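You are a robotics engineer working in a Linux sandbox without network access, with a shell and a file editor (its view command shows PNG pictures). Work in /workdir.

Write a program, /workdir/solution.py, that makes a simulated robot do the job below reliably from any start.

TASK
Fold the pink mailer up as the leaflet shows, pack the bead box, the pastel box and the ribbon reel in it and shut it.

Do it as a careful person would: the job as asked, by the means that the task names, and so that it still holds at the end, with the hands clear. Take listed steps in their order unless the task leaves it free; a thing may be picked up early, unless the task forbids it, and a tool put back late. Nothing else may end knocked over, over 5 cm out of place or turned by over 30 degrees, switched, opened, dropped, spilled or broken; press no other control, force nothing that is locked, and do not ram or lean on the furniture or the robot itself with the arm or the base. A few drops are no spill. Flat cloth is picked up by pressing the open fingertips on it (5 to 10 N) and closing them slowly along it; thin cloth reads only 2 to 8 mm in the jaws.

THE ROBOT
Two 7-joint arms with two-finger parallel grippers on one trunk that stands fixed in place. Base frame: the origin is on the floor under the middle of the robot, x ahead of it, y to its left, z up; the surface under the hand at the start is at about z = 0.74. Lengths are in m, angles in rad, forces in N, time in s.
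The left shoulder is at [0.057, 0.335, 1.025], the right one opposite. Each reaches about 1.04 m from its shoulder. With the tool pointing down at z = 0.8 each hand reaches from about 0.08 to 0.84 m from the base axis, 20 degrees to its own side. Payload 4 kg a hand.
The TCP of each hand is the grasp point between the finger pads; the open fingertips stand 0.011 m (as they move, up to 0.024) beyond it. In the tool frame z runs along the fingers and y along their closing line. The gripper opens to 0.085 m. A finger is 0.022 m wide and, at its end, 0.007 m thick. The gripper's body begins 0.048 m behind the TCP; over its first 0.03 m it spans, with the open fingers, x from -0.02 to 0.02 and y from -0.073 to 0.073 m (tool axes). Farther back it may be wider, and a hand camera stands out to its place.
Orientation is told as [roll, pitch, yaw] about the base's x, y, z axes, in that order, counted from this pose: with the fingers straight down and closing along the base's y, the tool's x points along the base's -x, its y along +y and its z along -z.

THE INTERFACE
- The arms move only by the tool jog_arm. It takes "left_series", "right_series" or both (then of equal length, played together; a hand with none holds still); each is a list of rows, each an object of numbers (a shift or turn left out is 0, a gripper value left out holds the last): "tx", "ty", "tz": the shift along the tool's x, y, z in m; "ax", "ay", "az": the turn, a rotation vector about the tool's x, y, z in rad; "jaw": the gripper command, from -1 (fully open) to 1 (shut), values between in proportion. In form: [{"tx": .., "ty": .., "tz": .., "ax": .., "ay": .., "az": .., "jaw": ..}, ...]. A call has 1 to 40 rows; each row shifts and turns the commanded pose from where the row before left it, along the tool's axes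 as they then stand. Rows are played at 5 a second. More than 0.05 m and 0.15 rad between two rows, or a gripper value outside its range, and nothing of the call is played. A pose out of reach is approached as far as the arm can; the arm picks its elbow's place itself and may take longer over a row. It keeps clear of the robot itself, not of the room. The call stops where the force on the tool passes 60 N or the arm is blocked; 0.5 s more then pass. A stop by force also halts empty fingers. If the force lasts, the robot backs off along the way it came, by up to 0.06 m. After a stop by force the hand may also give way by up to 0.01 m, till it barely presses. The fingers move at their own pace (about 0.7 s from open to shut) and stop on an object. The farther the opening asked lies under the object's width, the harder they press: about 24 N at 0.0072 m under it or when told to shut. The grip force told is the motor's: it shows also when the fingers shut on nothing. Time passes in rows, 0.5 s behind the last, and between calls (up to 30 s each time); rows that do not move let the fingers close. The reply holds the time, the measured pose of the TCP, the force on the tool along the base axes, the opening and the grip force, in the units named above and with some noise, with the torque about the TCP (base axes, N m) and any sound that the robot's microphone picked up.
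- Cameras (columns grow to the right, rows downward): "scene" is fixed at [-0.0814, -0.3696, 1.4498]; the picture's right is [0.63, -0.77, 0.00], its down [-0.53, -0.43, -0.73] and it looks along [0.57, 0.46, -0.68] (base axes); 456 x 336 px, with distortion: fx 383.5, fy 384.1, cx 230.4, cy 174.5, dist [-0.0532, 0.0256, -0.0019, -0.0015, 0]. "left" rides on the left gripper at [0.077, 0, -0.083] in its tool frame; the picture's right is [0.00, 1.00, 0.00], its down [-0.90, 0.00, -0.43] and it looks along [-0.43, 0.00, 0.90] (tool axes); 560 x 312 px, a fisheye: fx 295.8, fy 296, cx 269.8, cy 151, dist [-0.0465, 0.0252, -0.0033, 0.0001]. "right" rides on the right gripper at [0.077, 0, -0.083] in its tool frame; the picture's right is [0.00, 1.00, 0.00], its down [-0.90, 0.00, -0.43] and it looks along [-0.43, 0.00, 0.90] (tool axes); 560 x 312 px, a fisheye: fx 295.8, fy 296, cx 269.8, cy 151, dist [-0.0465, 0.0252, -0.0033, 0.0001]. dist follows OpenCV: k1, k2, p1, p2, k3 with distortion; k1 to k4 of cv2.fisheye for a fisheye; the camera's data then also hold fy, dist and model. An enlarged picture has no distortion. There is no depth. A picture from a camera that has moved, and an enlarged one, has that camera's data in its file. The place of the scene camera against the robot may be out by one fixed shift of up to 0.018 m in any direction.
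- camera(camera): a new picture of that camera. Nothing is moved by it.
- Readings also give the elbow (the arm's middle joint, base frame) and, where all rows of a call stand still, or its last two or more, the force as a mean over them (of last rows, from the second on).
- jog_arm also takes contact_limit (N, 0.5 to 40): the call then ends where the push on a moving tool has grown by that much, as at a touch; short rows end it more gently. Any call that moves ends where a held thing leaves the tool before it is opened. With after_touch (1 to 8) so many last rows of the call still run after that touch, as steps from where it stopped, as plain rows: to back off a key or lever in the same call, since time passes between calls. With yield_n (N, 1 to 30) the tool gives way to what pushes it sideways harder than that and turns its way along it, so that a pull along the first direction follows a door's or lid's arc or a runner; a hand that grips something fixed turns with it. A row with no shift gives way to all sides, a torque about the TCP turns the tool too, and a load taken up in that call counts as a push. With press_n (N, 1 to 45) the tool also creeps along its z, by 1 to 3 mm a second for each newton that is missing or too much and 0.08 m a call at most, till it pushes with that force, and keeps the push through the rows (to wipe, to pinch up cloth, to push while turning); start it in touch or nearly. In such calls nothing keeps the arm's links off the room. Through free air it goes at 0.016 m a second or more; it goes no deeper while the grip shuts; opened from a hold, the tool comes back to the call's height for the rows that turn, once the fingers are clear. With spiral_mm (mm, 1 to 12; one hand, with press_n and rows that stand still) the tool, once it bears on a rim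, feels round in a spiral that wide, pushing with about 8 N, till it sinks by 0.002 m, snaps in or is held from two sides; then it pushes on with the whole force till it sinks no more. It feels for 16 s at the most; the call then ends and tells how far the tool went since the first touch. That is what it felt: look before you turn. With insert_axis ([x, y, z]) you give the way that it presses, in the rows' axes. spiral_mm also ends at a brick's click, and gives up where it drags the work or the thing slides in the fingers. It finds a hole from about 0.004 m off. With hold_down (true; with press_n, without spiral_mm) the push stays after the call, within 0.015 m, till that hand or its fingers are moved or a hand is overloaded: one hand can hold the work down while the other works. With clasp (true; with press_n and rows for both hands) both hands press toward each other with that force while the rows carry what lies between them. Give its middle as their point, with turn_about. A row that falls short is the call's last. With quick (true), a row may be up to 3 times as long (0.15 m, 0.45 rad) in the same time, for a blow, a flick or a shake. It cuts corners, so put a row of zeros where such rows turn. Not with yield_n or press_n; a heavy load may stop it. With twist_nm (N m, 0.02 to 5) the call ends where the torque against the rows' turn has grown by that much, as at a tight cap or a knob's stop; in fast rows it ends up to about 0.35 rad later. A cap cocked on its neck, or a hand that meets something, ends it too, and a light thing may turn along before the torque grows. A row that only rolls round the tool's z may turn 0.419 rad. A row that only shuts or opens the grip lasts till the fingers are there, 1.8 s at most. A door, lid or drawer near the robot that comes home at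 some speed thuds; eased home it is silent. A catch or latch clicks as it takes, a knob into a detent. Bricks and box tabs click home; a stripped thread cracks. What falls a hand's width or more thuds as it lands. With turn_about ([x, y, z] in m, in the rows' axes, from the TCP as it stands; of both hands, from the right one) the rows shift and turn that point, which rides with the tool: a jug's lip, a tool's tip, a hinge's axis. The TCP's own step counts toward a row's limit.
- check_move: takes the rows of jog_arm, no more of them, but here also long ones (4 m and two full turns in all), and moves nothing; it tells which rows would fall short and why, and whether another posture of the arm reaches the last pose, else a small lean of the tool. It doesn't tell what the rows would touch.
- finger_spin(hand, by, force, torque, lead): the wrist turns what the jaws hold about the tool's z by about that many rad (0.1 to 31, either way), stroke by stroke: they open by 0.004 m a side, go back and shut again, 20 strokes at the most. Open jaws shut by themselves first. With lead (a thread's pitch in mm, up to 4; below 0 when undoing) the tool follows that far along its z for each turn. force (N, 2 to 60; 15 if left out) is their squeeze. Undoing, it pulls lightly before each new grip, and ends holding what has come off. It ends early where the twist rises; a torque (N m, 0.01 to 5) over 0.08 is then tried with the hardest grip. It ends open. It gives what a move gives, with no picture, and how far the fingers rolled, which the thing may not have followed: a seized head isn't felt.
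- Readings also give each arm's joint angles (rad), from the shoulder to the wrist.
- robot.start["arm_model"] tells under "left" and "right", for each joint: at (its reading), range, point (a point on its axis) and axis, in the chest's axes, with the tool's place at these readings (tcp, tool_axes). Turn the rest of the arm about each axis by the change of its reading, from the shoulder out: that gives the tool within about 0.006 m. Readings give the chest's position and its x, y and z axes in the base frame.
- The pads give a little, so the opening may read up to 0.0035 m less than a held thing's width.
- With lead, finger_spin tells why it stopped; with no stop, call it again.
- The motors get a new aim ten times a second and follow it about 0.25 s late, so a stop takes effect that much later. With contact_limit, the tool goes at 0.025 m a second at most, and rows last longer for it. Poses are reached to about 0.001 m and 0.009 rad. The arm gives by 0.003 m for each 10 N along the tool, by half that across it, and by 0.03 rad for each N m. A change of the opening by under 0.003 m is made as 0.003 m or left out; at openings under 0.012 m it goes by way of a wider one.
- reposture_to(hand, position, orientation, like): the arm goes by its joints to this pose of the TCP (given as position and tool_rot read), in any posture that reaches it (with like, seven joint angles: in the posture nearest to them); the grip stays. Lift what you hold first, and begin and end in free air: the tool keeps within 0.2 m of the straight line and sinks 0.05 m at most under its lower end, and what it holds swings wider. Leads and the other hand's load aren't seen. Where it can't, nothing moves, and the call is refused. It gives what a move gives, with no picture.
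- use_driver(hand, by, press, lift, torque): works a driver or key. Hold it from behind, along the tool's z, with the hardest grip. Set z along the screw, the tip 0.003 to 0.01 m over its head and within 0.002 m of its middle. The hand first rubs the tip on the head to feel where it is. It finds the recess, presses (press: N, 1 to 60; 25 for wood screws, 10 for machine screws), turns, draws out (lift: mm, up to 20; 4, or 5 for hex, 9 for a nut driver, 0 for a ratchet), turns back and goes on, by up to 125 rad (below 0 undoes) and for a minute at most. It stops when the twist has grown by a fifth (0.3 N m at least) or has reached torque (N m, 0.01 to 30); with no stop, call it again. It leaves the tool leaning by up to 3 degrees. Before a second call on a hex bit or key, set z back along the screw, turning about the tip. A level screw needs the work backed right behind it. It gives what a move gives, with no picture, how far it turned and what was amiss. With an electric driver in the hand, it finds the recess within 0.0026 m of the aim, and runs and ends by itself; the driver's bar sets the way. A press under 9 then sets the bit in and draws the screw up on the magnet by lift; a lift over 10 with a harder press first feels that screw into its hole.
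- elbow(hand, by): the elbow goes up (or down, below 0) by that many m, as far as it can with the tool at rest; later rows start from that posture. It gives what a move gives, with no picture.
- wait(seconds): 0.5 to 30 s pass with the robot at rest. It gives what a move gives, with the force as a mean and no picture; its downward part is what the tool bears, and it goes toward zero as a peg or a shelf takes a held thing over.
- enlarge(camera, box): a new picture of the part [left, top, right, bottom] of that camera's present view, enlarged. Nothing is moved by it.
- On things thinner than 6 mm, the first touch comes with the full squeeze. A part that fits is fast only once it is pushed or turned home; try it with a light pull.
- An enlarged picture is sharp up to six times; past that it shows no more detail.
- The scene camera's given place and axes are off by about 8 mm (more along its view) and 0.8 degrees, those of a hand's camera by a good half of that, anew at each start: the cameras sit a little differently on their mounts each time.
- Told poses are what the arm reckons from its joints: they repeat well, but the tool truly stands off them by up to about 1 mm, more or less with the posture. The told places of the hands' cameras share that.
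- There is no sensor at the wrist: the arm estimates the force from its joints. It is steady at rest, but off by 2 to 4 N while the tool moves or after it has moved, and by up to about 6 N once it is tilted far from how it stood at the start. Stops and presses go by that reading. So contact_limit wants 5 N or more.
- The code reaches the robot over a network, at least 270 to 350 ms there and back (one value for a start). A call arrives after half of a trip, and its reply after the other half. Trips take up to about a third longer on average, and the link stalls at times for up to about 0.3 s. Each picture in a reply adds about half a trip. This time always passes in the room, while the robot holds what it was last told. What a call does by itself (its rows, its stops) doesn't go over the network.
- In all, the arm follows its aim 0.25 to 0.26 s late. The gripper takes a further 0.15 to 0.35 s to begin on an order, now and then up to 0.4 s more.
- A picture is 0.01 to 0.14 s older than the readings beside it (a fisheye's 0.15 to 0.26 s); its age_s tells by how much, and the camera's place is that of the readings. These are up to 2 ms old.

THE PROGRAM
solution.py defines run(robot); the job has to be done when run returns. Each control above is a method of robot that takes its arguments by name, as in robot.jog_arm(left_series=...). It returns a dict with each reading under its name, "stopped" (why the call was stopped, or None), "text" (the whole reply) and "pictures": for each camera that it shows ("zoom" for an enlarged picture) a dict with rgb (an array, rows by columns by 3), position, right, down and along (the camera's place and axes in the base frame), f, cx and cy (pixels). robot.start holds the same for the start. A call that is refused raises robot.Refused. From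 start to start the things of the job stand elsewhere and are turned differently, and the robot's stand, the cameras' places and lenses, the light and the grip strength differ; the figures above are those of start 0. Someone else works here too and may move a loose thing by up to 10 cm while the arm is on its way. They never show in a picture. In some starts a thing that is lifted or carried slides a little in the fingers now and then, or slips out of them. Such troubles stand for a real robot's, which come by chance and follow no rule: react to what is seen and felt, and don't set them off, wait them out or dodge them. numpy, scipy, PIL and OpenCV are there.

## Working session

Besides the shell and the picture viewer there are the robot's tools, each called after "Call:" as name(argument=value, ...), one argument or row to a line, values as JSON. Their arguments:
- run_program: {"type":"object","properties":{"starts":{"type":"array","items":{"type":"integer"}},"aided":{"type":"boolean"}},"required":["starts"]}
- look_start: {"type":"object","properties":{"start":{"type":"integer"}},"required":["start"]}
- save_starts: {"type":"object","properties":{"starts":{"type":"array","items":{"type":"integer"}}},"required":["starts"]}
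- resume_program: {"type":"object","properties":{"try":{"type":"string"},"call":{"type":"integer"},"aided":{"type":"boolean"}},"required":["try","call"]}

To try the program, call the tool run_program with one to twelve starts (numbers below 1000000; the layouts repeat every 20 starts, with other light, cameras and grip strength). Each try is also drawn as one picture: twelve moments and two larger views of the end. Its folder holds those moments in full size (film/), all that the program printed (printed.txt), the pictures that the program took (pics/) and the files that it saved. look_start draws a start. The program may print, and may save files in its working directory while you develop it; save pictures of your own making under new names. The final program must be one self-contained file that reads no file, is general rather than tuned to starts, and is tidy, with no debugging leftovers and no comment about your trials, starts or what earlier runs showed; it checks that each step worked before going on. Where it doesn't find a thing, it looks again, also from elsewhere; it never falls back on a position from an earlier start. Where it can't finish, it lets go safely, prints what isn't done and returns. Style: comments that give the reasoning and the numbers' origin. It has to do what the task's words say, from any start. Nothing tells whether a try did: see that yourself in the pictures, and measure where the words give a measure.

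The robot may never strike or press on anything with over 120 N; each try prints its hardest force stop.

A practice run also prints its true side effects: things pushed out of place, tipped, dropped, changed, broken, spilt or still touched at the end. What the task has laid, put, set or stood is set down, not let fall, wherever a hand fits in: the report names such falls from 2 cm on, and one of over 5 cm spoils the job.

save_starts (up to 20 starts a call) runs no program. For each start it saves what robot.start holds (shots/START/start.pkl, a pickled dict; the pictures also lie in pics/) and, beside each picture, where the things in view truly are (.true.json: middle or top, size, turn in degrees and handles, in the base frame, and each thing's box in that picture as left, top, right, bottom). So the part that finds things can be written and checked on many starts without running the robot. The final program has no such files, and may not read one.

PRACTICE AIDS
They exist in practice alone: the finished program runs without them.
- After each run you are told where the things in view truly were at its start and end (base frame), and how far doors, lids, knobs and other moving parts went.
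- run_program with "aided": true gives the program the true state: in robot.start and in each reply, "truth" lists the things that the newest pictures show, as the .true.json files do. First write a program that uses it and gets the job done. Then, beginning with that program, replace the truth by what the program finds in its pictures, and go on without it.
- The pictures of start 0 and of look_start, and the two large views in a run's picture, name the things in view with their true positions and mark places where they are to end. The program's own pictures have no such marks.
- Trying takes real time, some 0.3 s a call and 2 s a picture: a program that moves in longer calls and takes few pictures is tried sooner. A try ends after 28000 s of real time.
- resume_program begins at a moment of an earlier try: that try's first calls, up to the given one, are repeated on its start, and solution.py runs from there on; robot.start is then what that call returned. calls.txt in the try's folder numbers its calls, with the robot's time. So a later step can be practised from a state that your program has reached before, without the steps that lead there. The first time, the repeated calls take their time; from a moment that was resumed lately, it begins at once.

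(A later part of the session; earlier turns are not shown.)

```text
truly, parts that move: pink mailer left front ear turns from 90 (shut) to 0 (open) degrees: -0 at the start, -6.3 to 167.6 on the way, 89.5 at the end; pink mailer left outer wall turns from 90 (shut) to 0 (open) degrees: -0 at the start, -0 to 90.4 on the way, 89.6 at the end; pink mailer front wall turns from 90 (shut) to 0 (open) degrees: 0 at the start, 0 to 137.9 on the way, 89.3 at the end; pink mailer left wall top turns from 90 (shut) to 0 (open) degrees: 0 at the start, 0 to 99.4 on the way, 83.6 at the end; pink mailer right back ear turns from 90 (shut) to 0 (open) degrees: 0 at the start, -41.7 to 157.4 on the way, 89.5 at the end; pink mailer right lid wing turns from 90 (shut) to 0 (open) degrees: 0 at the start, 0 to 161 on the way, 94.5 at the end; pink mailer right inner wall turns from 90 (shut) to 0 (open) degrees: 0 at the start, -0.3 to 109.3 on the way, 94.1 at the end; pink mailer left inner wall turns from 90 (shut) to 0 (open) degrees: 0 at the start, 0 to 109.1 on the way, 95.7 at the end
Trouble with the right side wall: the front wall has turned in the fingers.
Trouble with packing the ribbon reel: the ribbon reel is not square between the fingers.
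The mailer is folded, packed and shut.

start 284: the program ran to its end; ended at 854 s after 391 calls; force stops 0; side effects: none; picture: runs/045_start284/film.png
truly, at the start (base frame, m): pink mailer middle [0.444, -0.015, 0.741], turned -67.0 degrees; bead box middle [0.739, -0.185, 0.749], turned -23.0 degrees; pink mailer inside top [0.448, -0.014, 0.743], turned -67.0 degrees; pastel box middle [0.543, 0.345, 0.748], turned -25.0 degrees; ribbon reel middle [0.62, -0.25, 0.749], turned 66.0 degrees; pink mailer left back ear middle [0.48, 0.127, 0.741], turned to 0.0 degrees (shut 90.0, open 0.0); pink mailer left lid wing middle [0.568, 0.153, 0.741], turned to 0.0 degrees (shut 90.0, open 0.0); pink mailer right inner wall middle [0.521, -0.193, 0.741], turned to 0.0 degrees (shut 90.0, open 0.0); pink mailer right wall top middle [0.508, -0.162, 0.741], turned to 0.0 degrees (shut 90.0, open 0.0); pink mailer left inner wall middle [0.367, 0.163, 0.741], turned to 0.0 degrees (shut 90.0, open 0.0); pink mailer left wall top middle [0.381, 0.131, 0.741], turned to 0.0 degrees (shut 90.0, open 0.0); pink mailer left outer wall middle [0.395, 0.099, 0.741], turned to -0.0 degrees (shut 90.0, open 0.0); pink mailer right outer wall middle [0.494, -0.13, 0.741], turned to -0.0 degrees (shut 90.0, open 0.0); pink mailer right front ear middle [0.409, -0.157, 0.741], turned to -0.0 degrees (shut 90.0, open 0.0); pink mailer lid middle [0.609, 0.056, 0.741], turned to -0.0 degrees (shut 90.0, open 0.0); pink mailer back wall middle [0.528, 0.021, 0.741], turned to -0.0 degrees (shut 90.0, open 0.0)
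truly, at the end (base frame, m): pink mailer right wall top middle [0.477, -0.085, 0.805], turned to 81.9 degrees (shut 90.0, open 0.0); pink mailer left wall top middle [0.475, 0.095, 0.804], turned to 92.8 degrees (shut 90.0, open 0.0); pink mailer left outer wall middle [0.475, 0.099, 0.773], turned to 89.6 degrees (shut 90.0, open 0.0); pink mailer right outer wall middle [0.477, -0.088, 0.773], turned to 89.6 degrees (shut 90.0, open 0.0); pink mailer left front ear middle [0.442, 0.095, 0.772], turned to 89.5 degrees (shut 90.0, open 0.0); pink mailer right inner wall middle [0.477, -0.081, 0.774], turned to 97.4 degrees (shut 90.0, open 0.0); pink mailer left lid wing middle [0.475, 0.085, 0.779], turned to 94.4 degrees (shut 90.0, open 0.0); pink mailer right lid wing middle [0.477, -0.075, 0.779], turned to 93.9 degrees (shut 90.0, open 0.0); pink mailer left inner wall middle [0.475, 0.092, 0.773], turned to 86.6 degrees (shut 90.0, open 0.0); pink mailer lid middle [0.476, 0.005, 0.802], turned to 90.9 degrees (shut 90.0, open 0.0); pink mailer tuck flap middle [0.419, 0.005, 0.772], turned to 88.7 degrees (shut 90.0, open 0.0); pink mailer front wall middle [0.416, 0.004, 0.773], turned to 89.2 degrees (shut 90.0, open 0.0); pink mailer back wall middle [0.534, 0.006, 0.773], turned to 91.1 degrees (shut 90.0, open 0.0); owl wing middle [0.588, -0.465, 0.745], turned -76.0 degrees; owl beak middle [0.696, -0.481, 0.745], turned -55.0 degrees
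truly, parts that move: pink mailer left back ear turns from 90 (shut) to 0 (open) degrees: 0 at the start, -28.5 to 158.9 on the way, 89.5 at the end; pink mailer left lid wing turns from 90 (shut) to 0 (open) degrees: 0 at the start, 0 to 160.5 on the way, 94.4 at the end; pink mailer right inner wall turns from 90 (shut) to 0 (open) degrees: 0 at the start, 0 to 110.1 on the way, 97.4 at the end; pink mailer right wall top turns from 90 (shut) to 0 (open) degrees: 0 at the start, 0 to 97.8 on the way, 81.9 at the end; pink mailer left inner wall turns from 90 (shut) to 0 (open) degrees: 0 at the start, 0 to 109.9 on the way, 86.6 at the end; pink mailer left wall top turns from 90 (shut) to 0 (open) degrees: 0 at the start, 0 to 99.3 on the way, 92.8 at the end; pink mailer left outer wall turns from 90 (shut) to 0 (open) degrees: -0 at the start, -0 to 90.4 on the way, 89.6 at the end; pink mailer right outer wall turns from 90 (shut) to 0 (open) degrees: -0 at the start, -0.1 to 90.4 on the way, 89.6 at the end
Trouble with packing the pastel box: the pastel box is not square between the fingers.
The mailer is folded, packed and shut.

start 252: the program ran to its end; ended at 739 s after 343 calls; force stops 0; side effects: none; picture: runs/045_start252/film.png
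truly, at the start (base frame, m): pink mailer middle [0.457, -0.172, 0.741], turned -80.0 degrees; bead box middle [0.599, -0.382, 0.749], turned 111.0 degrees; pink mailer inside top [0.461, -0.171, 0.743], turned -80.0 degrees; pastel box middle [0.595, 0.198, 0.748], turned -72.0 degrees; ribbon reel middle [0.381, -0.402, 0.749], turned 52.0 degrees; pink mailer left inner wall middle [0.424, 0.02, 0.741], turned to 0.0 degrees (shut 90.0, open 0.0); pink mailer left wall top middle [0.43, -0.014, 0.741], turned to 0.0 degrees (shut 90.0, open 0.0); pink mailer left outer wall middle [0.436, -0.048, 0.741], turned to -0.0 degrees (shut 90.0, open 0.0); pink mailer left back ear middle [0.525, -0.042, 0.741], turned to 0.0 degrees (shut 90.0, open 0.0); pink mailer left front ear middle [0.349, -0.072, 0.741], turned to -0.0 degrees (shut 90.0, open 0.0); pink mailer left lid wing middle [0.616, -0.037, 0.741], turned to 0.0 degrees (shut 90.0, open 0.0); pink mailer right front ear middle [0.389, -0.301, 0.741], turned to -0.0 degrees (shut 90.0, open 0.0); pink mailer right wall top middle [0.484, -0.329, 0.741], turned to 0.0 degrees (shut 90.0, open 0.0); pink mailer right outer wall middle [0.478, -0.295, 0.741], turned to -0.0 degrees (shut 90.0, open 0.0); pink mailer right inner wall middle [0.49, -0.363, 0.741], turned to 0.0 degrees (shut 90.0, open 0.0); pink mailer back wall middle [0.546, -0.156, 0.741], turned to -0.0 degrees (shut 90.0, open 0.0)
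truly, at the end (base frame, m): pink mailer middle [0.476, -0.005, 0.741], turned -90.0 degrees; pink mailer left wall top middle [0.477, 0.085, 0.805], turned to 83.7 degrees (shut 90.0, open 0.0); pink mailer right wall top middle [0.476, -0.095, 0.805], turned to 85.1 degrees (shut 90.0, open 0.0); pink mailer left outer wall middle [0.477, 0.089, 0.773], turned to 89.6 degrees (shut 90.0, open 0.0); pink mailer left front ear middle [0.444, 0.085, 0.772], turned to 89.5 degrees (shut 90.0, open 0.0); pink mailer right outer wall middle [0.476, -0.098, 0.773], turned to 89.6 degrees (shut 90.0, open 0.0); pink mailer left inner wall middle [0.477, 0.082, 0.774], turned to 95.6 degrees (shut 90.0, open 0.0); pink mailer right inner wall middle [0.476, -0.091, 0.774], turned to 94.2 degrees (shut 90.0, open 0.0); pink mailer right lid wing middle [0.477, -0.085, 0.779], turned to 95.0 degrees (shut 90.0, open 0.0); pink mailer lid middle [0.477, -0.005, 0.802], turned to 91.2 degrees (shut 90.0, open 0.0); pink mailer front wall middle [0.417, -0.005, 0.773], turned to 89.2 degrees (shut 90.0, open 0.0); pink mailer tuck flap middle [0.42, -0.005, 0.772], turned to 88.4 degrees (shut 90.0, open 0.0); pink mailer back wall middle [0.535, -0.005, 0.773], turned to 91.1 degrees (shut 90.0, open 0.0); teal t-shirt middle [0.534, 0.561, 0.763], its own corners (two of the hem, then the upper outer ends) [[0.453, 0.519, 0.742], [0.536, 0.481, 0.755], [0.61, 0.491, 0.751], [0.473, 0.65, 0.741]], the middle of its top edge [0.645, 0.558, 0.754], 24% lying open
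truly, parts that move: pink mailer left inner wall turns from 90 (shut) to 0 (open) degrees: 0 at the start, 0 to 109.7 on the way, 95.6 at the end; pink mailer left wall top turns from 90 (shut) to 0 (open) degrees: 0 at the start, 0 to 99.6 on the way, 83.7 at the end; pink mailer left outer wall turns from 90 (shut) to 0 (open) degrees: -0 at the start, -0 to 90.4 on the way, 89.6 at the end; pink mailer left back ear turns from 90 (shut) to 0 (open) degrees: 0 at the start, -38.2 to 156.3 on the way, 89.5 at the end; pink mailer left front ear turns from 90 (shut) to 0 (open) degrees: -0 at the start, -6.1 to 164.7 on the way, 89.5 at the end; pink mailer left lid wing turns from 90 (shut) to 0 (open) degrees: 0 at the start, 0 to 161.4 on the way, 95 at the end; pink mailer right front ear turns from 90 (shut) to 0 (open) degrees: -0 at the start, -6.1 to 164.4 on the way, 89.5 at the end; pink mailer right wall top turns from 90 (shut) to 0 (open) degrees: 0 at the start, 0 to 98.7 on the way, 85.1 at the end
The mailer is folded, packed and shut.

start 229: the program ran to its end; ended at 1043 s after 458 calls; force stops 0; side effects: none; picture: runs/045_start229/film.png
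truly, at the start (base frame, m): pink mailer middle [0.453, 0.08, 0.741], turned 27.0 degrees; bead box middle [0.272, -0.222, 0.749], turned 44.0 degrees; pink mailer inside top [0.451, 0.083, 0.743], turned 27.0 degrees; pastel box middle [0.59, 0.286, 0.748], turned 124.0 degrees; ribbon reel middle [0.504, -0.208, 0.749], turned -17.0 degrees; pink mailer right back ear middle [0.515, 0.212, 0.741], turned to 0.0 degrees (shut 90.0, open 0.0); pink mailer right lid wing middle [0.464, 0.288, 0.741], turned to 0.0 degrees (shut 90.0, open 0.0); pink mailer back wall middle [0.411, 0.16, 0.741], turned to -0.0 degrees (shut 90.0, open 0.0); pink mailer lid middle [0.371, 0.239, 0.741], turned to -0.0 degrees (shut 90.0, open 0.0); pink mailer right outer wall middle [0.564, 0.137, 0.741], turned to -0.0 degrees (shut 90.0, open 0.0); pink mailer right wall top middle [0.595, 0.152, 0.741], turned to 0.0 degrees (shut 90.0, open 0.0); pink mailer right inner wall middle [0.625, 0.168, 0.741], turned to 0.0 degrees (shut 90.0, open 0.0); pink mailer tuck flap middle [0.332, 0.315, 0.741], turned to -0.0 degrees (shut 90.0, open 0.0); pink mailer left front ear middle [0.39, -0.053, 0.741], turned to -0.0 degrees (shut 90.0, open 0.0); pink mailer right front ear middle [0.597, 0.053, 0.741], turned to -0.0 degrees (shut 90.0, open 0.0); pink mailer front wall middle [0.494, -0.001, 0.741], turned to 0.0 degrees (shut 90.0, open 0.0)
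truly, at the end (base frame, m): pink mailer middle [0.49, -0.045, 0.741], turned -119.0 degrees; pastel box middle [0.458, -0.039, 0.751], turned 60.0 degrees; ribbon reel middle [0.502, -0.088, 0.752], turned -19.0 degrees; pink mailer right lid wing middle [0.46, -0.121, 0.845], turned to 93.8 degrees (shut 90.0, open 0.0); pink mailer right wall top middle [0.447, -0.125, 0.805], turned to 79.2 degrees (shut 90.0, open 0.0); pink mailer left wall top middle [0.533, 0.034, 0.804], turned to 93.1 degrees (shut 90.0, open 0.0); pink mailer tuck flap middle [0.469, -0.034, 0.906], turned to 60.3 degrees (shut 90.0, open 0.0); pink mailer right outer wall middle [0.445, -0.127, 0.773], turned to 89.7 degrees (shut 90.0, open 0.0); pink mailer right inner wall middle [0.449, -0.121, 0.775], turned to 100.0 degrees (shut 90.0, open 0.0); pink mailer left inner wall middle [0.532, 0.03, 0.773], turned to 86.2 degrees (shut 90.0, open 0.0); pink mailer lid middle [0.517, -0.06, 0.855], turned to 27.5 degrees (shut 90.0, open 0.0); pink mailer front wall middle [0.438, -0.017, 0.773], turned to 89.5 degrees (shut 90.0, open 0.0); pink mailer back wall middle [0.541, -0.074, 0.773], turned to 90.9 degrees (shut 90.0, open 0.0); owl wing middle [0.488, -0.515, 0.745], turned -76.0 degrees; mailer leaflet middle [0.783, 0.014, 0.873], turned -89.0 degrees; owl belly middle [0.448, -0.615, 0.745], turned -114.0 degrees
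truly, parts that move: pink mailer right back ear turns from 90 (shut) to 0 (open) degrees: 0 at the start, -37.5 to 156.8 on the way, 89.5 at the end; pink mailer right lid wing turns from 90 (shut) to 0 (open) degrees: 0 at the start, 0 to 159.9 on the way, 93.8 at the end; pink mailer back wall turns from 90 (shut) to 0 (open) degrees: -0 at the start, -0 to 150.6 on the way, 90.9 at the end; pink mailer lid turns from 90 (shut) to 0 (open) degrees: -0 at the start, -4 to 49.9 on the way, 27.5 at the end; pink mailer right outer wall turns from 90 (shut) to 0 (open) degrees: -0 at the start, -0.1 to 90.4 on the way, 89.7 at the end; pink mailer right wall top turns from 90 (shut) to 0 (open) degrees: 0 at the start, 0 to 97.9 on the way, 79.2 at the end; pink mailer right inner wall turns from 90 (shut) to 0 (open) degrees: 0 at the start, 0 to 109.6 on the way, 100 at the end; pink mailer tuck flap turns from 90 (shut) to 0 (open) degrees: -0 at the start, -0.1 to 108.9 on the way, 60.3 at the end
Trouble with packing the ribbon reel: the ribbon reel is not square between the fingers.
Trouble with the lid: the left hand has lost its hold.
Trouble with the lid: a pose is out of reach.
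Trouble with the lid: a pose is out of reach.
Trouble with the lid: a pose is out of reach.
Trouble with the lid: a pose is out of reach.
Giving up: there is no getting on with the lid.
Not done: the lid.

start 200: the program ran to its end; ended at 894 s after 400 calls; force stops 0; side effects: none; picture: runs/045_start200/film.png
truly, at the start (base frame, m): pink mailer middle [0.395, 0.078, 0.741], turned -73.0 degrees; bead box middle [0.291, -0.147, 0.749], turned -56.0 degrees; pink mailer inside top [0.399, 0.08, 0.743], turned -73.0 degrees; pastel box middle [0.413, 0.37, 0.748], turned -97.0 degrees; ribbon reel middle [0.409, -0.231, 0.749], turned 136.0 degrees; pink mailer left lid wing middle [0.535, 0.232, 0.741], turned to 0.0 degrees (shut 90.0, open 0.0); pink mailer left back ear middle [0.445, 0.216, 0.741], turned to 0.0 degrees (shut 90.0, open 0.0); pink mailer right inner wall middle [0.453, -0.107, 0.741], turned to 0.0 degrees (shut 90.0, open 0.0); pink mailer right wall top middle [0.442, -0.074, 0.741], turned to 0.0 degrees (shut 90.0, open 0.0); pink mailer lid middle [0.566, 0.132, 0.741], turned to -0.0 degrees (shut 90.0, open 0.0); pink mailer back wall middle [0.481, 0.105, 0.741], turned to -0.0 degrees (shut 90.0, open 0.0); pink mailer left outer wall middle [0.358, 0.198, 0.741], turned to -0.0 degrees (shut 90.0, open 0.0); pink mailer left wall top middle [0.347, 0.231, 0.741], turned to 0.0 degrees (shut 90.0, open 0.0); pink mailer right outer wall middle [0.432, -0.041, 0.741], turned to -0.0 degrees (shut 90.0, open 0.0); pink mailer left inner wall middle [0.337, 0.264, 0.741], turned to 0.0 degrees (shut 90.0, open 0.0); pink mailer tuck flap middle [0.647, 0.157, 0.741], turned to -0.0 degrees (shut 90.0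, open 0.0)
truly, at the end (base frame, m): pink mailer right wall top middle [0.451, -0.084, 0.805], turned to 86.2 degrees (shut 90.0, open 0.0); pink mailer left wall top middle [0.454, 0.097, 0.804], turned to 92.6 degrees (shut 90.0, open 0.0); pink mailer right outer wall middle [0.451, -0.087, 0.773], turned to 89.6 degrees (shut 90.0, open 0.0); pink mailer left outer wall middle [0.454, 0.1, 0.773], turned to 89.6 degrees (shut 90.0, open 0.0); pink mailer left front ear middle [0.421, 0.097, 0.772], turned to 89.5 degrees (shut 90.0, open 0.0); pink mailer right lid wing middle [0.451, -0.073, 0.78], turned to 95.1 degrees (shut 90.0, open 0.0); pink mailer right inner wall middle [0.451, -0.08, 0.774], turned to 93.1 degrees (shut 90.0, open 0.0); pink mailer left inner wall middle [0.454, 0.093, 0.773], turned to 86.7 degrees (shut 90.0, open 0.0); pink mailer lid middle [0.453, 0.007, 0.803], turned to 90.4 degrees (shut 90.0, open 0.0); pink mailer tuck flap middle [0.396, 0.008, 0.773], turned to 89.2 degrees (shut 90.0, open 0.0); pink mailer front wall middle [0.393, 0.008, 0.773], turned to 89.2 degrees (shut 90.0, open 0.0); pink mailer back wall middle [0.511, 0.006, 0.773], turned to 91.2 degrees (shut 90.0, open 0.0); owl wing middle [0.488, -0.515, 0.745], turned -76.0 degrees; owl beak middle [0.596, -0.531, 0.745], turned -55.0 degrees; mailer leaflet middle [0.787, 0.02, 0.873], turned -90.0 degrees; owl belly middle [0.448, -0.615, 0.745], turned -114.0 degrees
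truly, parts that move: pink mailer left lid wing turns from 90 (shut) to 0 (open) degrees: 0 at the start, 0 to 160.5 on the way, 94.3 at the end; pink mailer left back ear turns from 90 (shut) to 0 (open) degrees: 0 at the start, -33.9 to 156 on the way, 89.5 at the end; pink mailer right inner wall turns from 90 (shut) to 0 (open) degrees: 0 at the start, 0 to 109.6 on the way, 93.1 at the end; pink mailer right wall top turns from 90 (shut) to 0 (open) degrees: 0 at the start, 0 to 98.4 on the way, 86.2 at the end; pink mailer lid turns from 90 (shut) to 0 (open) degrees: -0 at the start, -3.7 to 90.4 on the way, 90.4 at the end; pink mailer back wall turns from 90 (shut) to 0 (open) degrees: -0 at the start, -0 to 149.7 on the way, 91.2 at the end; pink mailer left outer wall turns from 90 (shut) to 0 (open) degrees: -0 at the start, -0 to 90.4 on the way, 89.6 at the end; pink mailer left wall top turns from 90 (shut) to 0 (open) degrees: 0 at the start, -0.1 to 99.6 on the way, 92.6 at the end
Trouble with packing the ribbon reel: the ribbon reel is not square between the fingers.
The mailer is folded, packed and shut.

start 216: the program ran to its end; ended at 849 s after 383 calls; force stops 0; side effects: none; picture: runs/045_start216/film.png
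truly, at the start (base frame, m): pink mailer middle [0.429, -0.05, 0.741], turned -101.0 degrees; bead box middle [0.489, -0.344, 0.749], turned 156.0 degrees; pink mailer inside top [0.433, -0.051, 0.743], turned -101.0 degrees; pastel box middle [0.634, 0.15, 0.748], turned -162.0 degrees; ribbon reel middle [0.647, -0.283, 0.749], turned 119.0 degrees; pink mailer left outer wall middle [0.453, 0.073, 0.741], turned to -0.0 degrees (shut 90.0, open 0.0); pink mailer left wall top middle [0.459, 0.107, 0.741], turned to 0.0 degrees (shut 90.0, open 0.0); pink mailer left back ear middle [0.539, 0.048, 0.741], turned to 0.0 degrees (shut 90.0, open 0.0); pink mailer left inner wall middle [0.466, 0.141, 0.741], turned to 0.0 degrees (shut 90.0, open 0.0); pink mailer left front ear middle [0.364, 0.081, 0.741], turned to -0.0 degrees (shut 90.0, open 0.0); pink mailer back wall middle [0.519, -0.067, 0.741], turned to -0.0 degrees (shut 90.0, open 0.0); pink mailer front wall middle [0.341, -0.033, 0.741], turned to 0.0 degrees (shut 90.0, open 0.0); pink mailer left lid wing middle [0.626, 0.02, 0.741], turned to 0.0 degrees (shut 90.0, open 0.0); pink mailer right inner wall middle [0.393, -0.24, 0.741], turned to 0.0 degrees (shut 90.0, open 0.0); pink mailer right back ear middle [0.495, -0.181, 0.741], turned to 0.0 degrees (shut 90.0, open 0.0); pink mailer right lid wing middle [0.587, -0.187, 0.741], turned to 0.0 degrees (shut 90.0, open 0.0)
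truly, at the end (base frame, m): pink mailer right wall top middle [0.462, -0.113, 0.805], turned to 87.5 degrees (shut 90.0, open 0.0); pink mailer left wall top middle [0.466, 0.068, 0.804], turned to 92.8 degrees (shut 90.0, open 0.0); pink mailer right outer wall middle [0.462, -0.116, 0.773], turned to 89.6 degrees (shut 90.0, open 0.0); pink mailer left outer wall middle [0.466, 0.071, 0.773], turned to 89.6 degrees (shut 90.0, open 0.0); pink mailer left front ear middle [0.433, 0.068, 0.772], turned to 89.5 degrees (shut 90.0, open 0.0); pink mailer right inner wall middle [0.462, -0.109, 0.774], turned to 91.8 degrees (shut 90.0, open 0.0); pink mailer right lid wing middle [0.463, -0.103, 0.779], turned to 94.8 degrees (shut 90.0, open 0.0); pink mailer left inner wall middle [0.466, 0.064, 0.773], turned to 86.6 degrees (shut 90.0, open 0.0); pink mailer lid middle [0.464, -0.023, 0.802], turned to 91.2 degrees (shut 90.0, open 0.0); pink mailer front wall middle [0.405, -0.021, 0.773], turned to 89.2 degrees (shut 90.0, open 0.0); pink mailer tuck flap middle [0.408, -0.021, 0.772], turned to 88.4 degrees (shut 90.0, open 0.0); pink mailer back wall middle [0.522, -0.024, 0.773], turned to 91.1 degrees (shut 90.0, open 0.0); owl wing middle [0.538, -0.565, 0.745], turned -76.0 degrees; owl beak middle [0.646, -0.581, 0.745], turned -55.0 degrees; teal t-shirt middle [0.484, 0.611, 0.763], its own corners (two of the hem, then the upper outer ends) [[0.403, 0.569, 0.742], [0.486, 0.53, 0.755], [0.56, 0.541, 0.751], [0.424, 0.7, 0.741]], the middle of its top edge [0.596, 0.607, 0.754], 24% lying open; mailer leaflet middle [0.832, -0.042, 0.873], turned -90.0 degrees
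truly, parts that move: pink mailer left outer wall turns from 90 (shut) to 0 (open) degrees: -0 at the start, -0 to 90.4 on the way, 89.6 at the end; pink mailer left wall top turns from 90 (shut) to 0 (open) degrees: 0 at the start, -0.1 to 99.7 on the way, 92.8 at the end; pink mailer left back ear turns from 90 (shut) to 0 (open) degrees: 0 at the start, -37.3 to 157.9 on the way, 89.5 at the end; pink mailer left inner wall turns from 90 (shut) to 0 (open) degrees: 0 at the start, 0 to 109.8 on the way, 86.6 at the end; pink mailer left front ear turns from 90 (shut) to 0 (open) degrees: -0 at the start, -6.1 to 166.4 on the way, 89.5 at the end; pink mailer back wall turns from 90 (shut) to 0 (open) degrees: -0 at the start, -0 to 150.7 on the way, 91.1 at the end; pink mailer front wall turns from 90 (shut) to 0 (open) degrees: 0 at the start, 0 to 137.8 on the way, 89.2 at the end; pink mailer left lid wing turns from 90 (shut) to 0 (open) degrees: 0 at the start, 0 to 161.6 on the way, 95.1 at the end
The mailer is folded, packed and shut.

start 250: the program ran to its end; ended at 834 s after 378 calls; force stops 0; side effects: none; picture: runs/045_start250/film.png
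truly, at the start (base frame, m): pink mailer middle [0.412, 0.012, 0.741], turned -141.0 degrees; bead box middle [0.519, -0.35, 0.749], turned -100.0 degrees; pink mailer inside top [0.415, 0.008, 0.743], turned -141.0 degrees; pastel box middle [0.454, 0.259, 0.748], turned 110.0 degrees; ribbon reel middle [0.342, -0.234, 0.749], turned -81.0 degrees; pink mailer left inner wall middle [0.563, 0.134, 0.741], turned to 0.0 degrees (shut 90.0, open 0.0); pink mailer left wall top middle [0.536, 0.112, 0.741], turned to 0.0 degrees (shut 90.0, open 0.0); pink mailer left front ear middle [0.446, 0.154, 0.741], turned to -0.0 degrees (shut 90.0, open 0.0); pink mailer left outer wall middle [0.509, 0.09, 0.741], turned to -0.0 degrees (shut 90.0, open 0.0); pink mailer right lid wing middle [0.444, -0.195, 0.741], turned to 0.0 degrees (shut 90.0, open 0.0); pink mailer left back ear middle [0.559, 0.016, 0.741], turned to 0.0 degrees (shut 90.0, open 0.0); pink mailer tuck flap middle [0.579, -0.194, 0.741], turned to -0.0 degrees (shut 90.0, open 0.0); pink mailer front wall middle [0.355, 0.081, 0.741], turned to 0.0 degrees (shut 90.0, open 0.0); pink mailer lid middle [0.525, -0.128, 0.741], turned to -0.0 degrees (shut 90.0, open 0.0); mailer leaflet middle [0.755, 0.013, 0.873], turned -85.0 degrees; pink mailer right back ear middle [0.378, -0.131, 0.741], turned to 0.0 degrees (shut 90.0, open 0.0)
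truly, at the end (base frame, m): pink mailer right wall top middle [0.454, -0.061, 0.805], turned to 86.4 degrees (shut 90.0, open 0.0); pink mailer left wall top middle [0.455, 0.119, 0.805], turned to 86.8 degrees (shut 90.0, open 0.0); pink mailer right outer wall middle [0.454, -0.065, 0.773], turned to 89.6 degrees (shut 90.0, open 0.0); pink mailer left outer wall middle [0.455, 0.123, 0.773], turned to 89.6 degrees (shut 90.0, open 0.0); pink mailer left front ear middle [0.422, 0.119, 0.772], turned to 89.5 degrees (shut 90.0, open 0.0); pink mailer right inner wall middle [0.454, -0.057, 0.774], turned to 93.0 degrees (shut 90.0, open 0.0); pink mailer left inner wall middle [0.455, 0.115, 0.774], turned to 92.5 degrees (shut 90.0, open 0.0); pink mailer right lid wing middle [0.455, -0.051, 0.779], turned to 95.2 degrees (shut 90.0, open 0.0); pink mailer left lid wing middle [0.456, 0.109, 0.779], turned to 95.2 degrees (shut 90.0, open 0.0); pink mailer lid middle [0.455, 0.029, 0.802], turned to 91.1 degrees (shut 90.0, open 0.0); pink mailer front wall middle [0.395, 0.029, 0.773], turned to 89.2 degrees (shut 90.0, open 0.0); pink mailer tuck flap middle [0.398, 0.029, 0.772], turned to 88.5 degrees (shut 90.0, open 0.0); pink mailer back wall middle [0.513, 0.029, 0.773], turned to 91.2 degrees (shut 90.0, open 0.0); mailer leaflet middle [0.757, 0.014, 0.873], turned -85.0 degrees; teal t-shirt middle [0.434, 0.611, 0.763], its own corners (two of the hem, then the upper outer ends) [[0.353, 0.569, 0.742], [0.436, 0.531, 0.755], [0.51, 0.541, 0.751], [0.373, 0.7, 0.741]], the middle of its top edge [0.545, 0.608, 0.754], 24% lying open; owl wing middle [0.488, -0.565, 0.745], turned -76.0 degrees
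truly, parts that move: pink mailer left inner wall turns from 90 (shut) to 0 (open) degrees: 0 at the start, 0 to 110.8 on the way, 92.5 at the end; pink mailer left wall top turns from 90 (shut) to 0 (open) degrees: 0 at the start, 0 to 99.6 on the way, 86.8 at the end; pink mailer left front ear turns from 90 (shut) to 0 (open) degrees: -0 at the start, -7.5 to 165.1 on the way, 89.5 at the end; pink mailer left outer wall turns from 90 (shut) to 0 (open) degrees: -0 at the start, -0 to 90.4 on the way, 89.6 at the end; pink mailer right lid wing turns from 90 (shut) to 0 (open) degrees: 0 at the start, 0 to 161.7 on the way, 95.2 at the end; pink mailer left back ear turns from 90 (shut) to 0 (open) degrees: 0 at the start, -37.8 to 157 on the way, 89.5 at the end; pink mailer tuck flap turns from 90 (shut) to 0 (open) degrees: -0 at the start, -0.4 to 109.2 on the way, 88.5 at the end; pink mailer front wall turns from 90 (shut) to 0 (open) degrees: 0 at the start, 0 to 138.5 on the way, 89.2 at the end
The mailer is folded, packed and shut.

start 244: the program ran to its end; ended at 723 s after 336 calls; force stops 0; side effects: none; picture: runs/045_start244/film.png
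truly, at the start (base frame, m): pink mailer middle [0.444, -0.015, 0.741], turned -67.0 degrees; bead box middle [0.739, -0.185, 0.749], turned -23.0 degrees; pink mailer inside top [0.448, -0.014, 0.743], turned -67.0 degrees; pastel box middle [0.543, 0.345, 0.748], turned -25.0 degrees; ribbon reel middle [0.62, -0.25, 0.749], turned 66.0 degrees; pink mailer left back ear middle [0.48, 0.127, 0.741], turned to 0.0 degrees (shut 90.0, open 0.0); pink mailer left lid wing middle [0.568, 0.153, 0.741], turned to 0.0 degrees (shut 90.0, open 0.0); pink mailer left wall top middle [0.381, 0.131, 0.741], turned to 0.0 degrees (shut 90.0, open 0.0); pink mailer left inner wall middle [0.367, 0.163, 0.741], turned to 0.0 degrees (shut 90.0, open 0.0); pink mailer left outer wall middle [0.395, 0.099, 0.741], turned to -0.0 degrees (shut 90.0, open 0.0); pink mailer right inner wall middle [0.521, -0.193, 0.741], turned to 0.0 degrees (shut 90.0, open 0.0); pink mailer lid middle [0.609, 0.056, 0.741], turned to -0.0 degrees (shut 90.0, open 0.0); pink mailer right wall top middle [0.508, -0.162, 0.741], turned to 0.0 degrees (shut 90.0, open 0.0); pink mailer back wall middle [0.528, 0.021, 0.741], turned to -0.0 degrees (shut 90.0, open 0.0); pink mailer right front ear middle [0.409, -0.157, 0.741], turned to -0.0 degrees (shut 90.0, open 0.0); pink mailer right outer wall middle [0.494, -0.13, 0.741], turned to -0.0 degrees (shut 90.0, open 0.0)
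truly, at the end (base frame, m): pink mailer right wall top middle [0.465, -0.085, 0.805], turned to 87.7 degrees (shut 90.0, open 0.0); pink mailer left wall top middle [0.466, 0.095, 0.804], turned to 92.7 degrees (shut 90.0, open 0.0); pink mailer right outer wall middle [0.465, -0.089, 0.773], turned to 89.6 degrees (shut 90.0, open 0.0); pink mailer left outer wall middle [0.467, 0.098, 0.773], turned to 89.6 degrees (shut 90.0, open 0.0); pink mailer left front ear middle [0.433, 0.095, 0.772], turned to 89.5 degrees (shut 90.0, open 0.0); pink mailer right inner wall middle [0.465, -0.081, 0.774], turned to 91.7 degrees (shut 90.0, open 0.0); pink mailer right lid wing middle [0.465, -0.075, 0.78], turned to 95.6 degrees (shut 90.0, open 0.0); pink mailer left inner wall middle [0.466, 0.091, 0.773], turned to 86.6 degrees (shut 90.0, open 0.0); pink mailer lid middle [0.466, 0.005, 0.803], turned to 90.6 degrees (shut 90.0, open 0.0); pink mailer tuck flap middle [0.409, 0.005, 0.773], turned to 89.0 degrees (shut 90.0, open 0.0); pink mailer front wall middle [0.406, 0.006, 0.773], turned to 89.3 degrees (shut 90.0, open 0.0); pink mailer back wall middle [0.524, 0.004, 0.773], turned to 91.1 degrees (shut 90.0, open 0.0); owl wing middle [0.588, -0.465, 0.745], turned -76.0 degrees; owl belly middle [0.548, -0.565, 0.745], turned -114.0 degrees; owl beak middle [0.696, -0.481, 0.745], turned -55.0 degrees
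truly, parts that move: pink mailer left back ear turns from 90 (shut) to 0 (open) degrees: 0 at the start, -35.5 to 156.9 on the way, 89.5 at the end; pink mailer left lid wing turns from 90 (shut) to 0 (open) degrees: 0 at the start, 0 to 163.1 on the way, 95.9 at the end; pink mailer left wall top turns from 90 (shut) to 0 (open) degrees: 0 at the start, 0 to 99.5 on the way, 92.7 at the end; pink mailer left inner wall turns from 90 (shut) to 0 (open) degrees: 0 at the start, 0 to 109.5 on the way, 86.6 at the end; pink mailer left outer wall turns from 90 (shut) to 0 (open) degrees: -0 at the start, -0 to 90.4 on the way, 89.6 at the end; pink mailer right inner wall turns from 90 (shut) to 0 (open) degrees: 0 at the start, 0 to 109.9 on the way, 91.7 at the end; pink mailer lid turns from 90 (shut) to 0 (open) degrees: -0 at the start, -3.6 to 90.6 on the way, 90.6 at the end; pink mailer right wall top turns from 90 (shut) to 0 (open) degrees: 0 at the start, 0 to 98.6 on the way, 87.7 at the end
The mailer is folded, packed and shut.

start 211: the program ran to its end; ended at 806 s after 360 calls; force stops 0; side effects: none; picture: runs/045_start211/film.png
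truly, at the start (base frame, m): pink mailer middle [0.406, 0.041, 0.741], turned -82.0 degrees; bead box middle [0.427, -0.313, 0.749], turned 42.0 degrees; pink mailer inside top [0.41, 0.042, 0.743], turned -82.0 degrees; pastel box middle [0.556, 0.335, 0.748], turned -3.0 degrees; ribbon reel middle [0.59, -0.267, 0.749], turned 51.0 degrees; pink mailer left back ear middle [0.479, 0.168, 0.741], turned to 0.0 degrees (shut 90.0, open 0.0); pink mailer left lid wing middle [0.57, 0.169, 0.741], turned to 0.0 degrees (shut 90.0, open 0.0); pink mailer left outer wall middle [0.389, 0.165, 0.741], turned to -0.0 degrees (shut 90.0, open 0.0); pink mailer left wall top middle [0.384, 0.199, 0.741], turned to 0.0 degrees (shut 90.0, open 0.0); pink mailer left inner wall middle [0.38, 0.233, 0.741], turned to 0.0 degrees (shut 90.0, open 0.0); pink mailer back wall middle [0.495, 0.053, 0.741], turned to -0.0 degrees (shut 90.0, open 0.0); pink mailer lid middle [0.583, 0.065, 0.741], turned to -0.0 degrees (shut 90.0, open 0.0); pink mailer tuck flap middle [0.668, 0.076, 0.741], turned to -0.0 degrees (shut 90.0, open 0.0); owl wing middle [0.538, -0.515, 0.745], turned -76.0 degrees; pink mailer left front ear middle [0.302, 0.144, 0.741], turned to -0.0 degrees (shut 90.0, open 0.0); pink mailer right inner wall middle [0.431, -0.151, 0.741], turned to 0.0 degrees (shut 90.0, open 0.0)
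truly, at the end (base frame, m): pink mailer right wall top middle [0.46, -0.082, 0.805], turned to 87.0 degrees (shut 90.0, open 0.0); pink mailer left wall top middle [0.465, 0.098, 0.805], turned to 87.3 degrees (shut 90.0, open 0.0); pink mailer right outer wall middle [0.46, -0.085, 0.773], turned to 89.6 degrees (shut 90.0, open 0.0); pink mailer right inner wall middle [0.46, -0.078, 0.774], turned to 92.4 degrees (shut 90.0, open 0.0); pink mailer left outer wall middle [0.465, 0.102, 0.773], turned to 89.6 degrees (shut 90.0, open 0.0); pink mailer left front ear middle [0.432, 0.099, 0.772], turned to 89.5 degrees (shut 90.0, open 0.0); pink mailer right lid wing middle [0.461, -0.072, 0.779], turned to 95.3 degrees (shut 90.0, open 0.0); pink mailer left inner wall middle [0.465, 0.094, 0.774], turned to 92.0 degrees (shut 90.0, open 0.0); pink mailer lid middle [0.463, 0.008, 0.802], turned to 91.1 degrees (shut 90.0, open 0.0); pink mailer front wall middle [0.403, 0.01, 0.773], turned to 89.2 degrees (shut 90.0, open 0.0); pink mailer tuck flap middle [0.406, 0.01, 0.772], turned to 88.5 degrees (shut 90.0, open 0.0); pink mailer back wall middle [0.521, 0.006, 0.773], turned to 91.2 degrees (shut 90.0, open 0.0); owl wing middle [0.538, -0.515, 0.745], turned -76.0 degrees; owl beak middle [0.646, -0.531, 0.745], turned -55.0 degrees; mailer leaflet middle [0.824, -0.039, 0.873], turned -93.0 degrees
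truly, parts that move: pink mailer left back ear turns from 90 (shut) to 0 (open) degrees: 0 at the start, -42.5 to 159.2 on the way, 89.5 at the end; pink mailer left lid wing turns from 90 (shut) to 0 (open) degrees: 0 at the start, 0 to 161.3 on the way, 95 at the end; pink mailer left outer wall turns from 90 (shut) to 0 (open) degrees: -0 at the start, -0 to 90.4 on the way, 89.6 at the end; pink mailer left wall top turns from 90 (shut) to 0 (open) degrees: 0 at the start, 0 to 99.1 on the way, 87.3 at the end; pink mailer left inner wall turns from 90 (shut) to 0 (open) degrees: 0 at the start, 0 to 109.8 on the way, 92 at the end; pink mailer back wall turns from 90 (shut) to 0 (open) degrees: -0 at the start, -0 to 152 on the way, 91.2 at the end; pink mailer lid turns from 90 (shut) to 0 (open) degrees: -0 at the start, -4.2 to 91.1 on the way, 91.1 at the end; pink mailer tuck flap turns from 90 (shut) to 0 (open) degrees: -0 at the start, -0.9 to 107.9 on the way, 88.5 at the end
Trouble with the front wall: the front wall's edge slips off the finger.
The mailer is folded, packed and shut.

start 121: the program ran to its end; ended at 817 s after 373 calls; force stops 0; side effects: none; picture: runs/045_start121/film.png
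truly, at the start (base frame, m): pink mailer middle [0.341, 0.018, 0.741], turned -92.0 degrees; bead box middle [0.488, -0.244, 0.749], turned -156.0 degrees; pink mailer inside top [0.345, 0.018, 0.743], turned -92.0 degrees; pastel box middle [0.445, 0.274, 0.748], turned -97.0 degrees; ribbon reel middle [0.58, -0.181, 0.749], turned 131.0 degrees; pink mailer left lid wing middle [0.524, 0.118, 0.741], turned to 0.0 degrees (shut 90.0, open 0.0); pink mailer left back ear middle [0.434, 0.132, 0.741], turned to 0.0 degrees (shut 90.0, open 0.0); owl wing middle [0.538, -0.465, 0.745], turned -76.0 degrees; pink mailer left inner wall middle [0.347, 0.212, 0.741], turned to 0.0 degrees (shut 90.0, open 0.0); pink mailer left wall top middle [0.346, 0.178, 0.741], turned to 0.0 degrees (shut 90.0, open 0.0); owl beak middle [0.646, -0.481, 0.745], turned -55.0 degrees; pink mailer left outer wall middle [0.345, 0.143, 0.741], turned to -0.0 degrees (shut 90.0, open 0.0); pink mailer right lid wing middle [0.519, -0.092, 0.741], turned to 0.0 degrees (shut 90.0, open 0.0); pink mailer lid middle [0.521, 0.013, 0.741], turned to -0.0 degrees (shut 90.0, open 0.0); pink mailer back wall middle [0.432, 0.015, 0.741], turned to -0.0 degrees (shut 90.0, open 0.0); pink mailer right back ear middle [0.427, -0.101, 0.741], turned to 0.0 degrees (shut 90.0, open 0.0)
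truly, at the end (base frame, m): pink mailer right wall top middle [0.465, -0.07, 0.805], turned to 86.7 degrees (shut 90.0, open 0.0); pink mailer left wall top middle [0.46, 0.11, 0.804], turned to 92.5 degrees (shut 90.0, open 0.0); pink mailer right outer wall middle [0.465, -0.073, 0.773], turned to 89.6 degrees (shut 90.0, open 0.0); pink mailer left outer wall middle [0.46, 0.114, 0.773], turned to 89.6 degrees (shut 90.0, open 0.0); pink mailer left front ear middle [0.427, 0.109, 0.772], turned to 89.5 degrees (shut 90.0, open 0.0); pink mailer right inner wall middle [0.465, -0.066, 0.774], turned to 92.6 degrees (shut 90.0, open 0.0); pink mailer right lid wing middle [0.465, -0.06, 0.779], turned to 95.0 degrees (shut 90.0, open 0.0); pink mailer left inner wall middle [0.46, 0.106, 0.773], turned to 86.8 degrees (shut 90.0, open 0.0); pink mailer lid middle [0.463, 0.02, 0.802], turned to 91.2 degrees (shut 90.0, open 0.0); pink mailer front wall middle [0.403, 0.019, 0.773], turned to 89.3 degrees (shut 90.0, open 0.0); pink mailer tuck flap middle [0.406, 0.019, 0.772], turned to 88.3 degrees (shut 90.0, open 0.0); pink mailer back wall middle [0.521, 0.022, 0.773], turned to 91.1 degrees (shut 90.0, open 0.0); owl wing middle [0.538, -0.465, 0.745], turned -76.0 degrees; owl beak middle [0.646, -0.481, 0.745], turned -55.0 degrees; owl belly middle [0.498, -0.565, 0.745], turned -114.0 degrees; mailer leaflet middle [0.827, 0.044, 0.873], turned -89.0 degrees
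truly, parts that move: pink mailer left lid wing turns from 90 (shut) to 0 (open) degrees: 0 at the start, 0 to 164.8 on the way, 97 at the end; pink mailer left back ear turns from 90 (shut) to 0 (open) degrees: 0 at the start, -35.6 to 159.6 on the way, 89.5 at the end; pink mailer left inner wall turns from 90 (shut) to 0 (open) degrees: 0 at the start, 0 to 110.1 on the way, 86.8 at the end; pink mailer left wall top turns from 90 (shut) to 0 (open) degrees: 0 at the start, 0 to 99.7 on the way, 92.5 at the end; pink mailer left outer wall turns from 90 (shut) to 0 (open) degrees: -0 at the start, -0 to 90.4 on the way, 89.6 at the end; pink mailer right lid wing turns from 90 (shut) to 0 (open) degrees: 0 at the start, 0 to 161.5 on the way, 95 at the end; pink mailer lid turns from 90 (shut) to 0 (open) degrees: -0 at the start, -3.7 to 91.2 on the way, 91.2 at the end; pink mailer back wall turns from 90 (shut) to 0 (open) degrees: -0 at the start, -0 to 150.2 on the way, 91.1 at the end
The mailer is folded, packed and shut.
```

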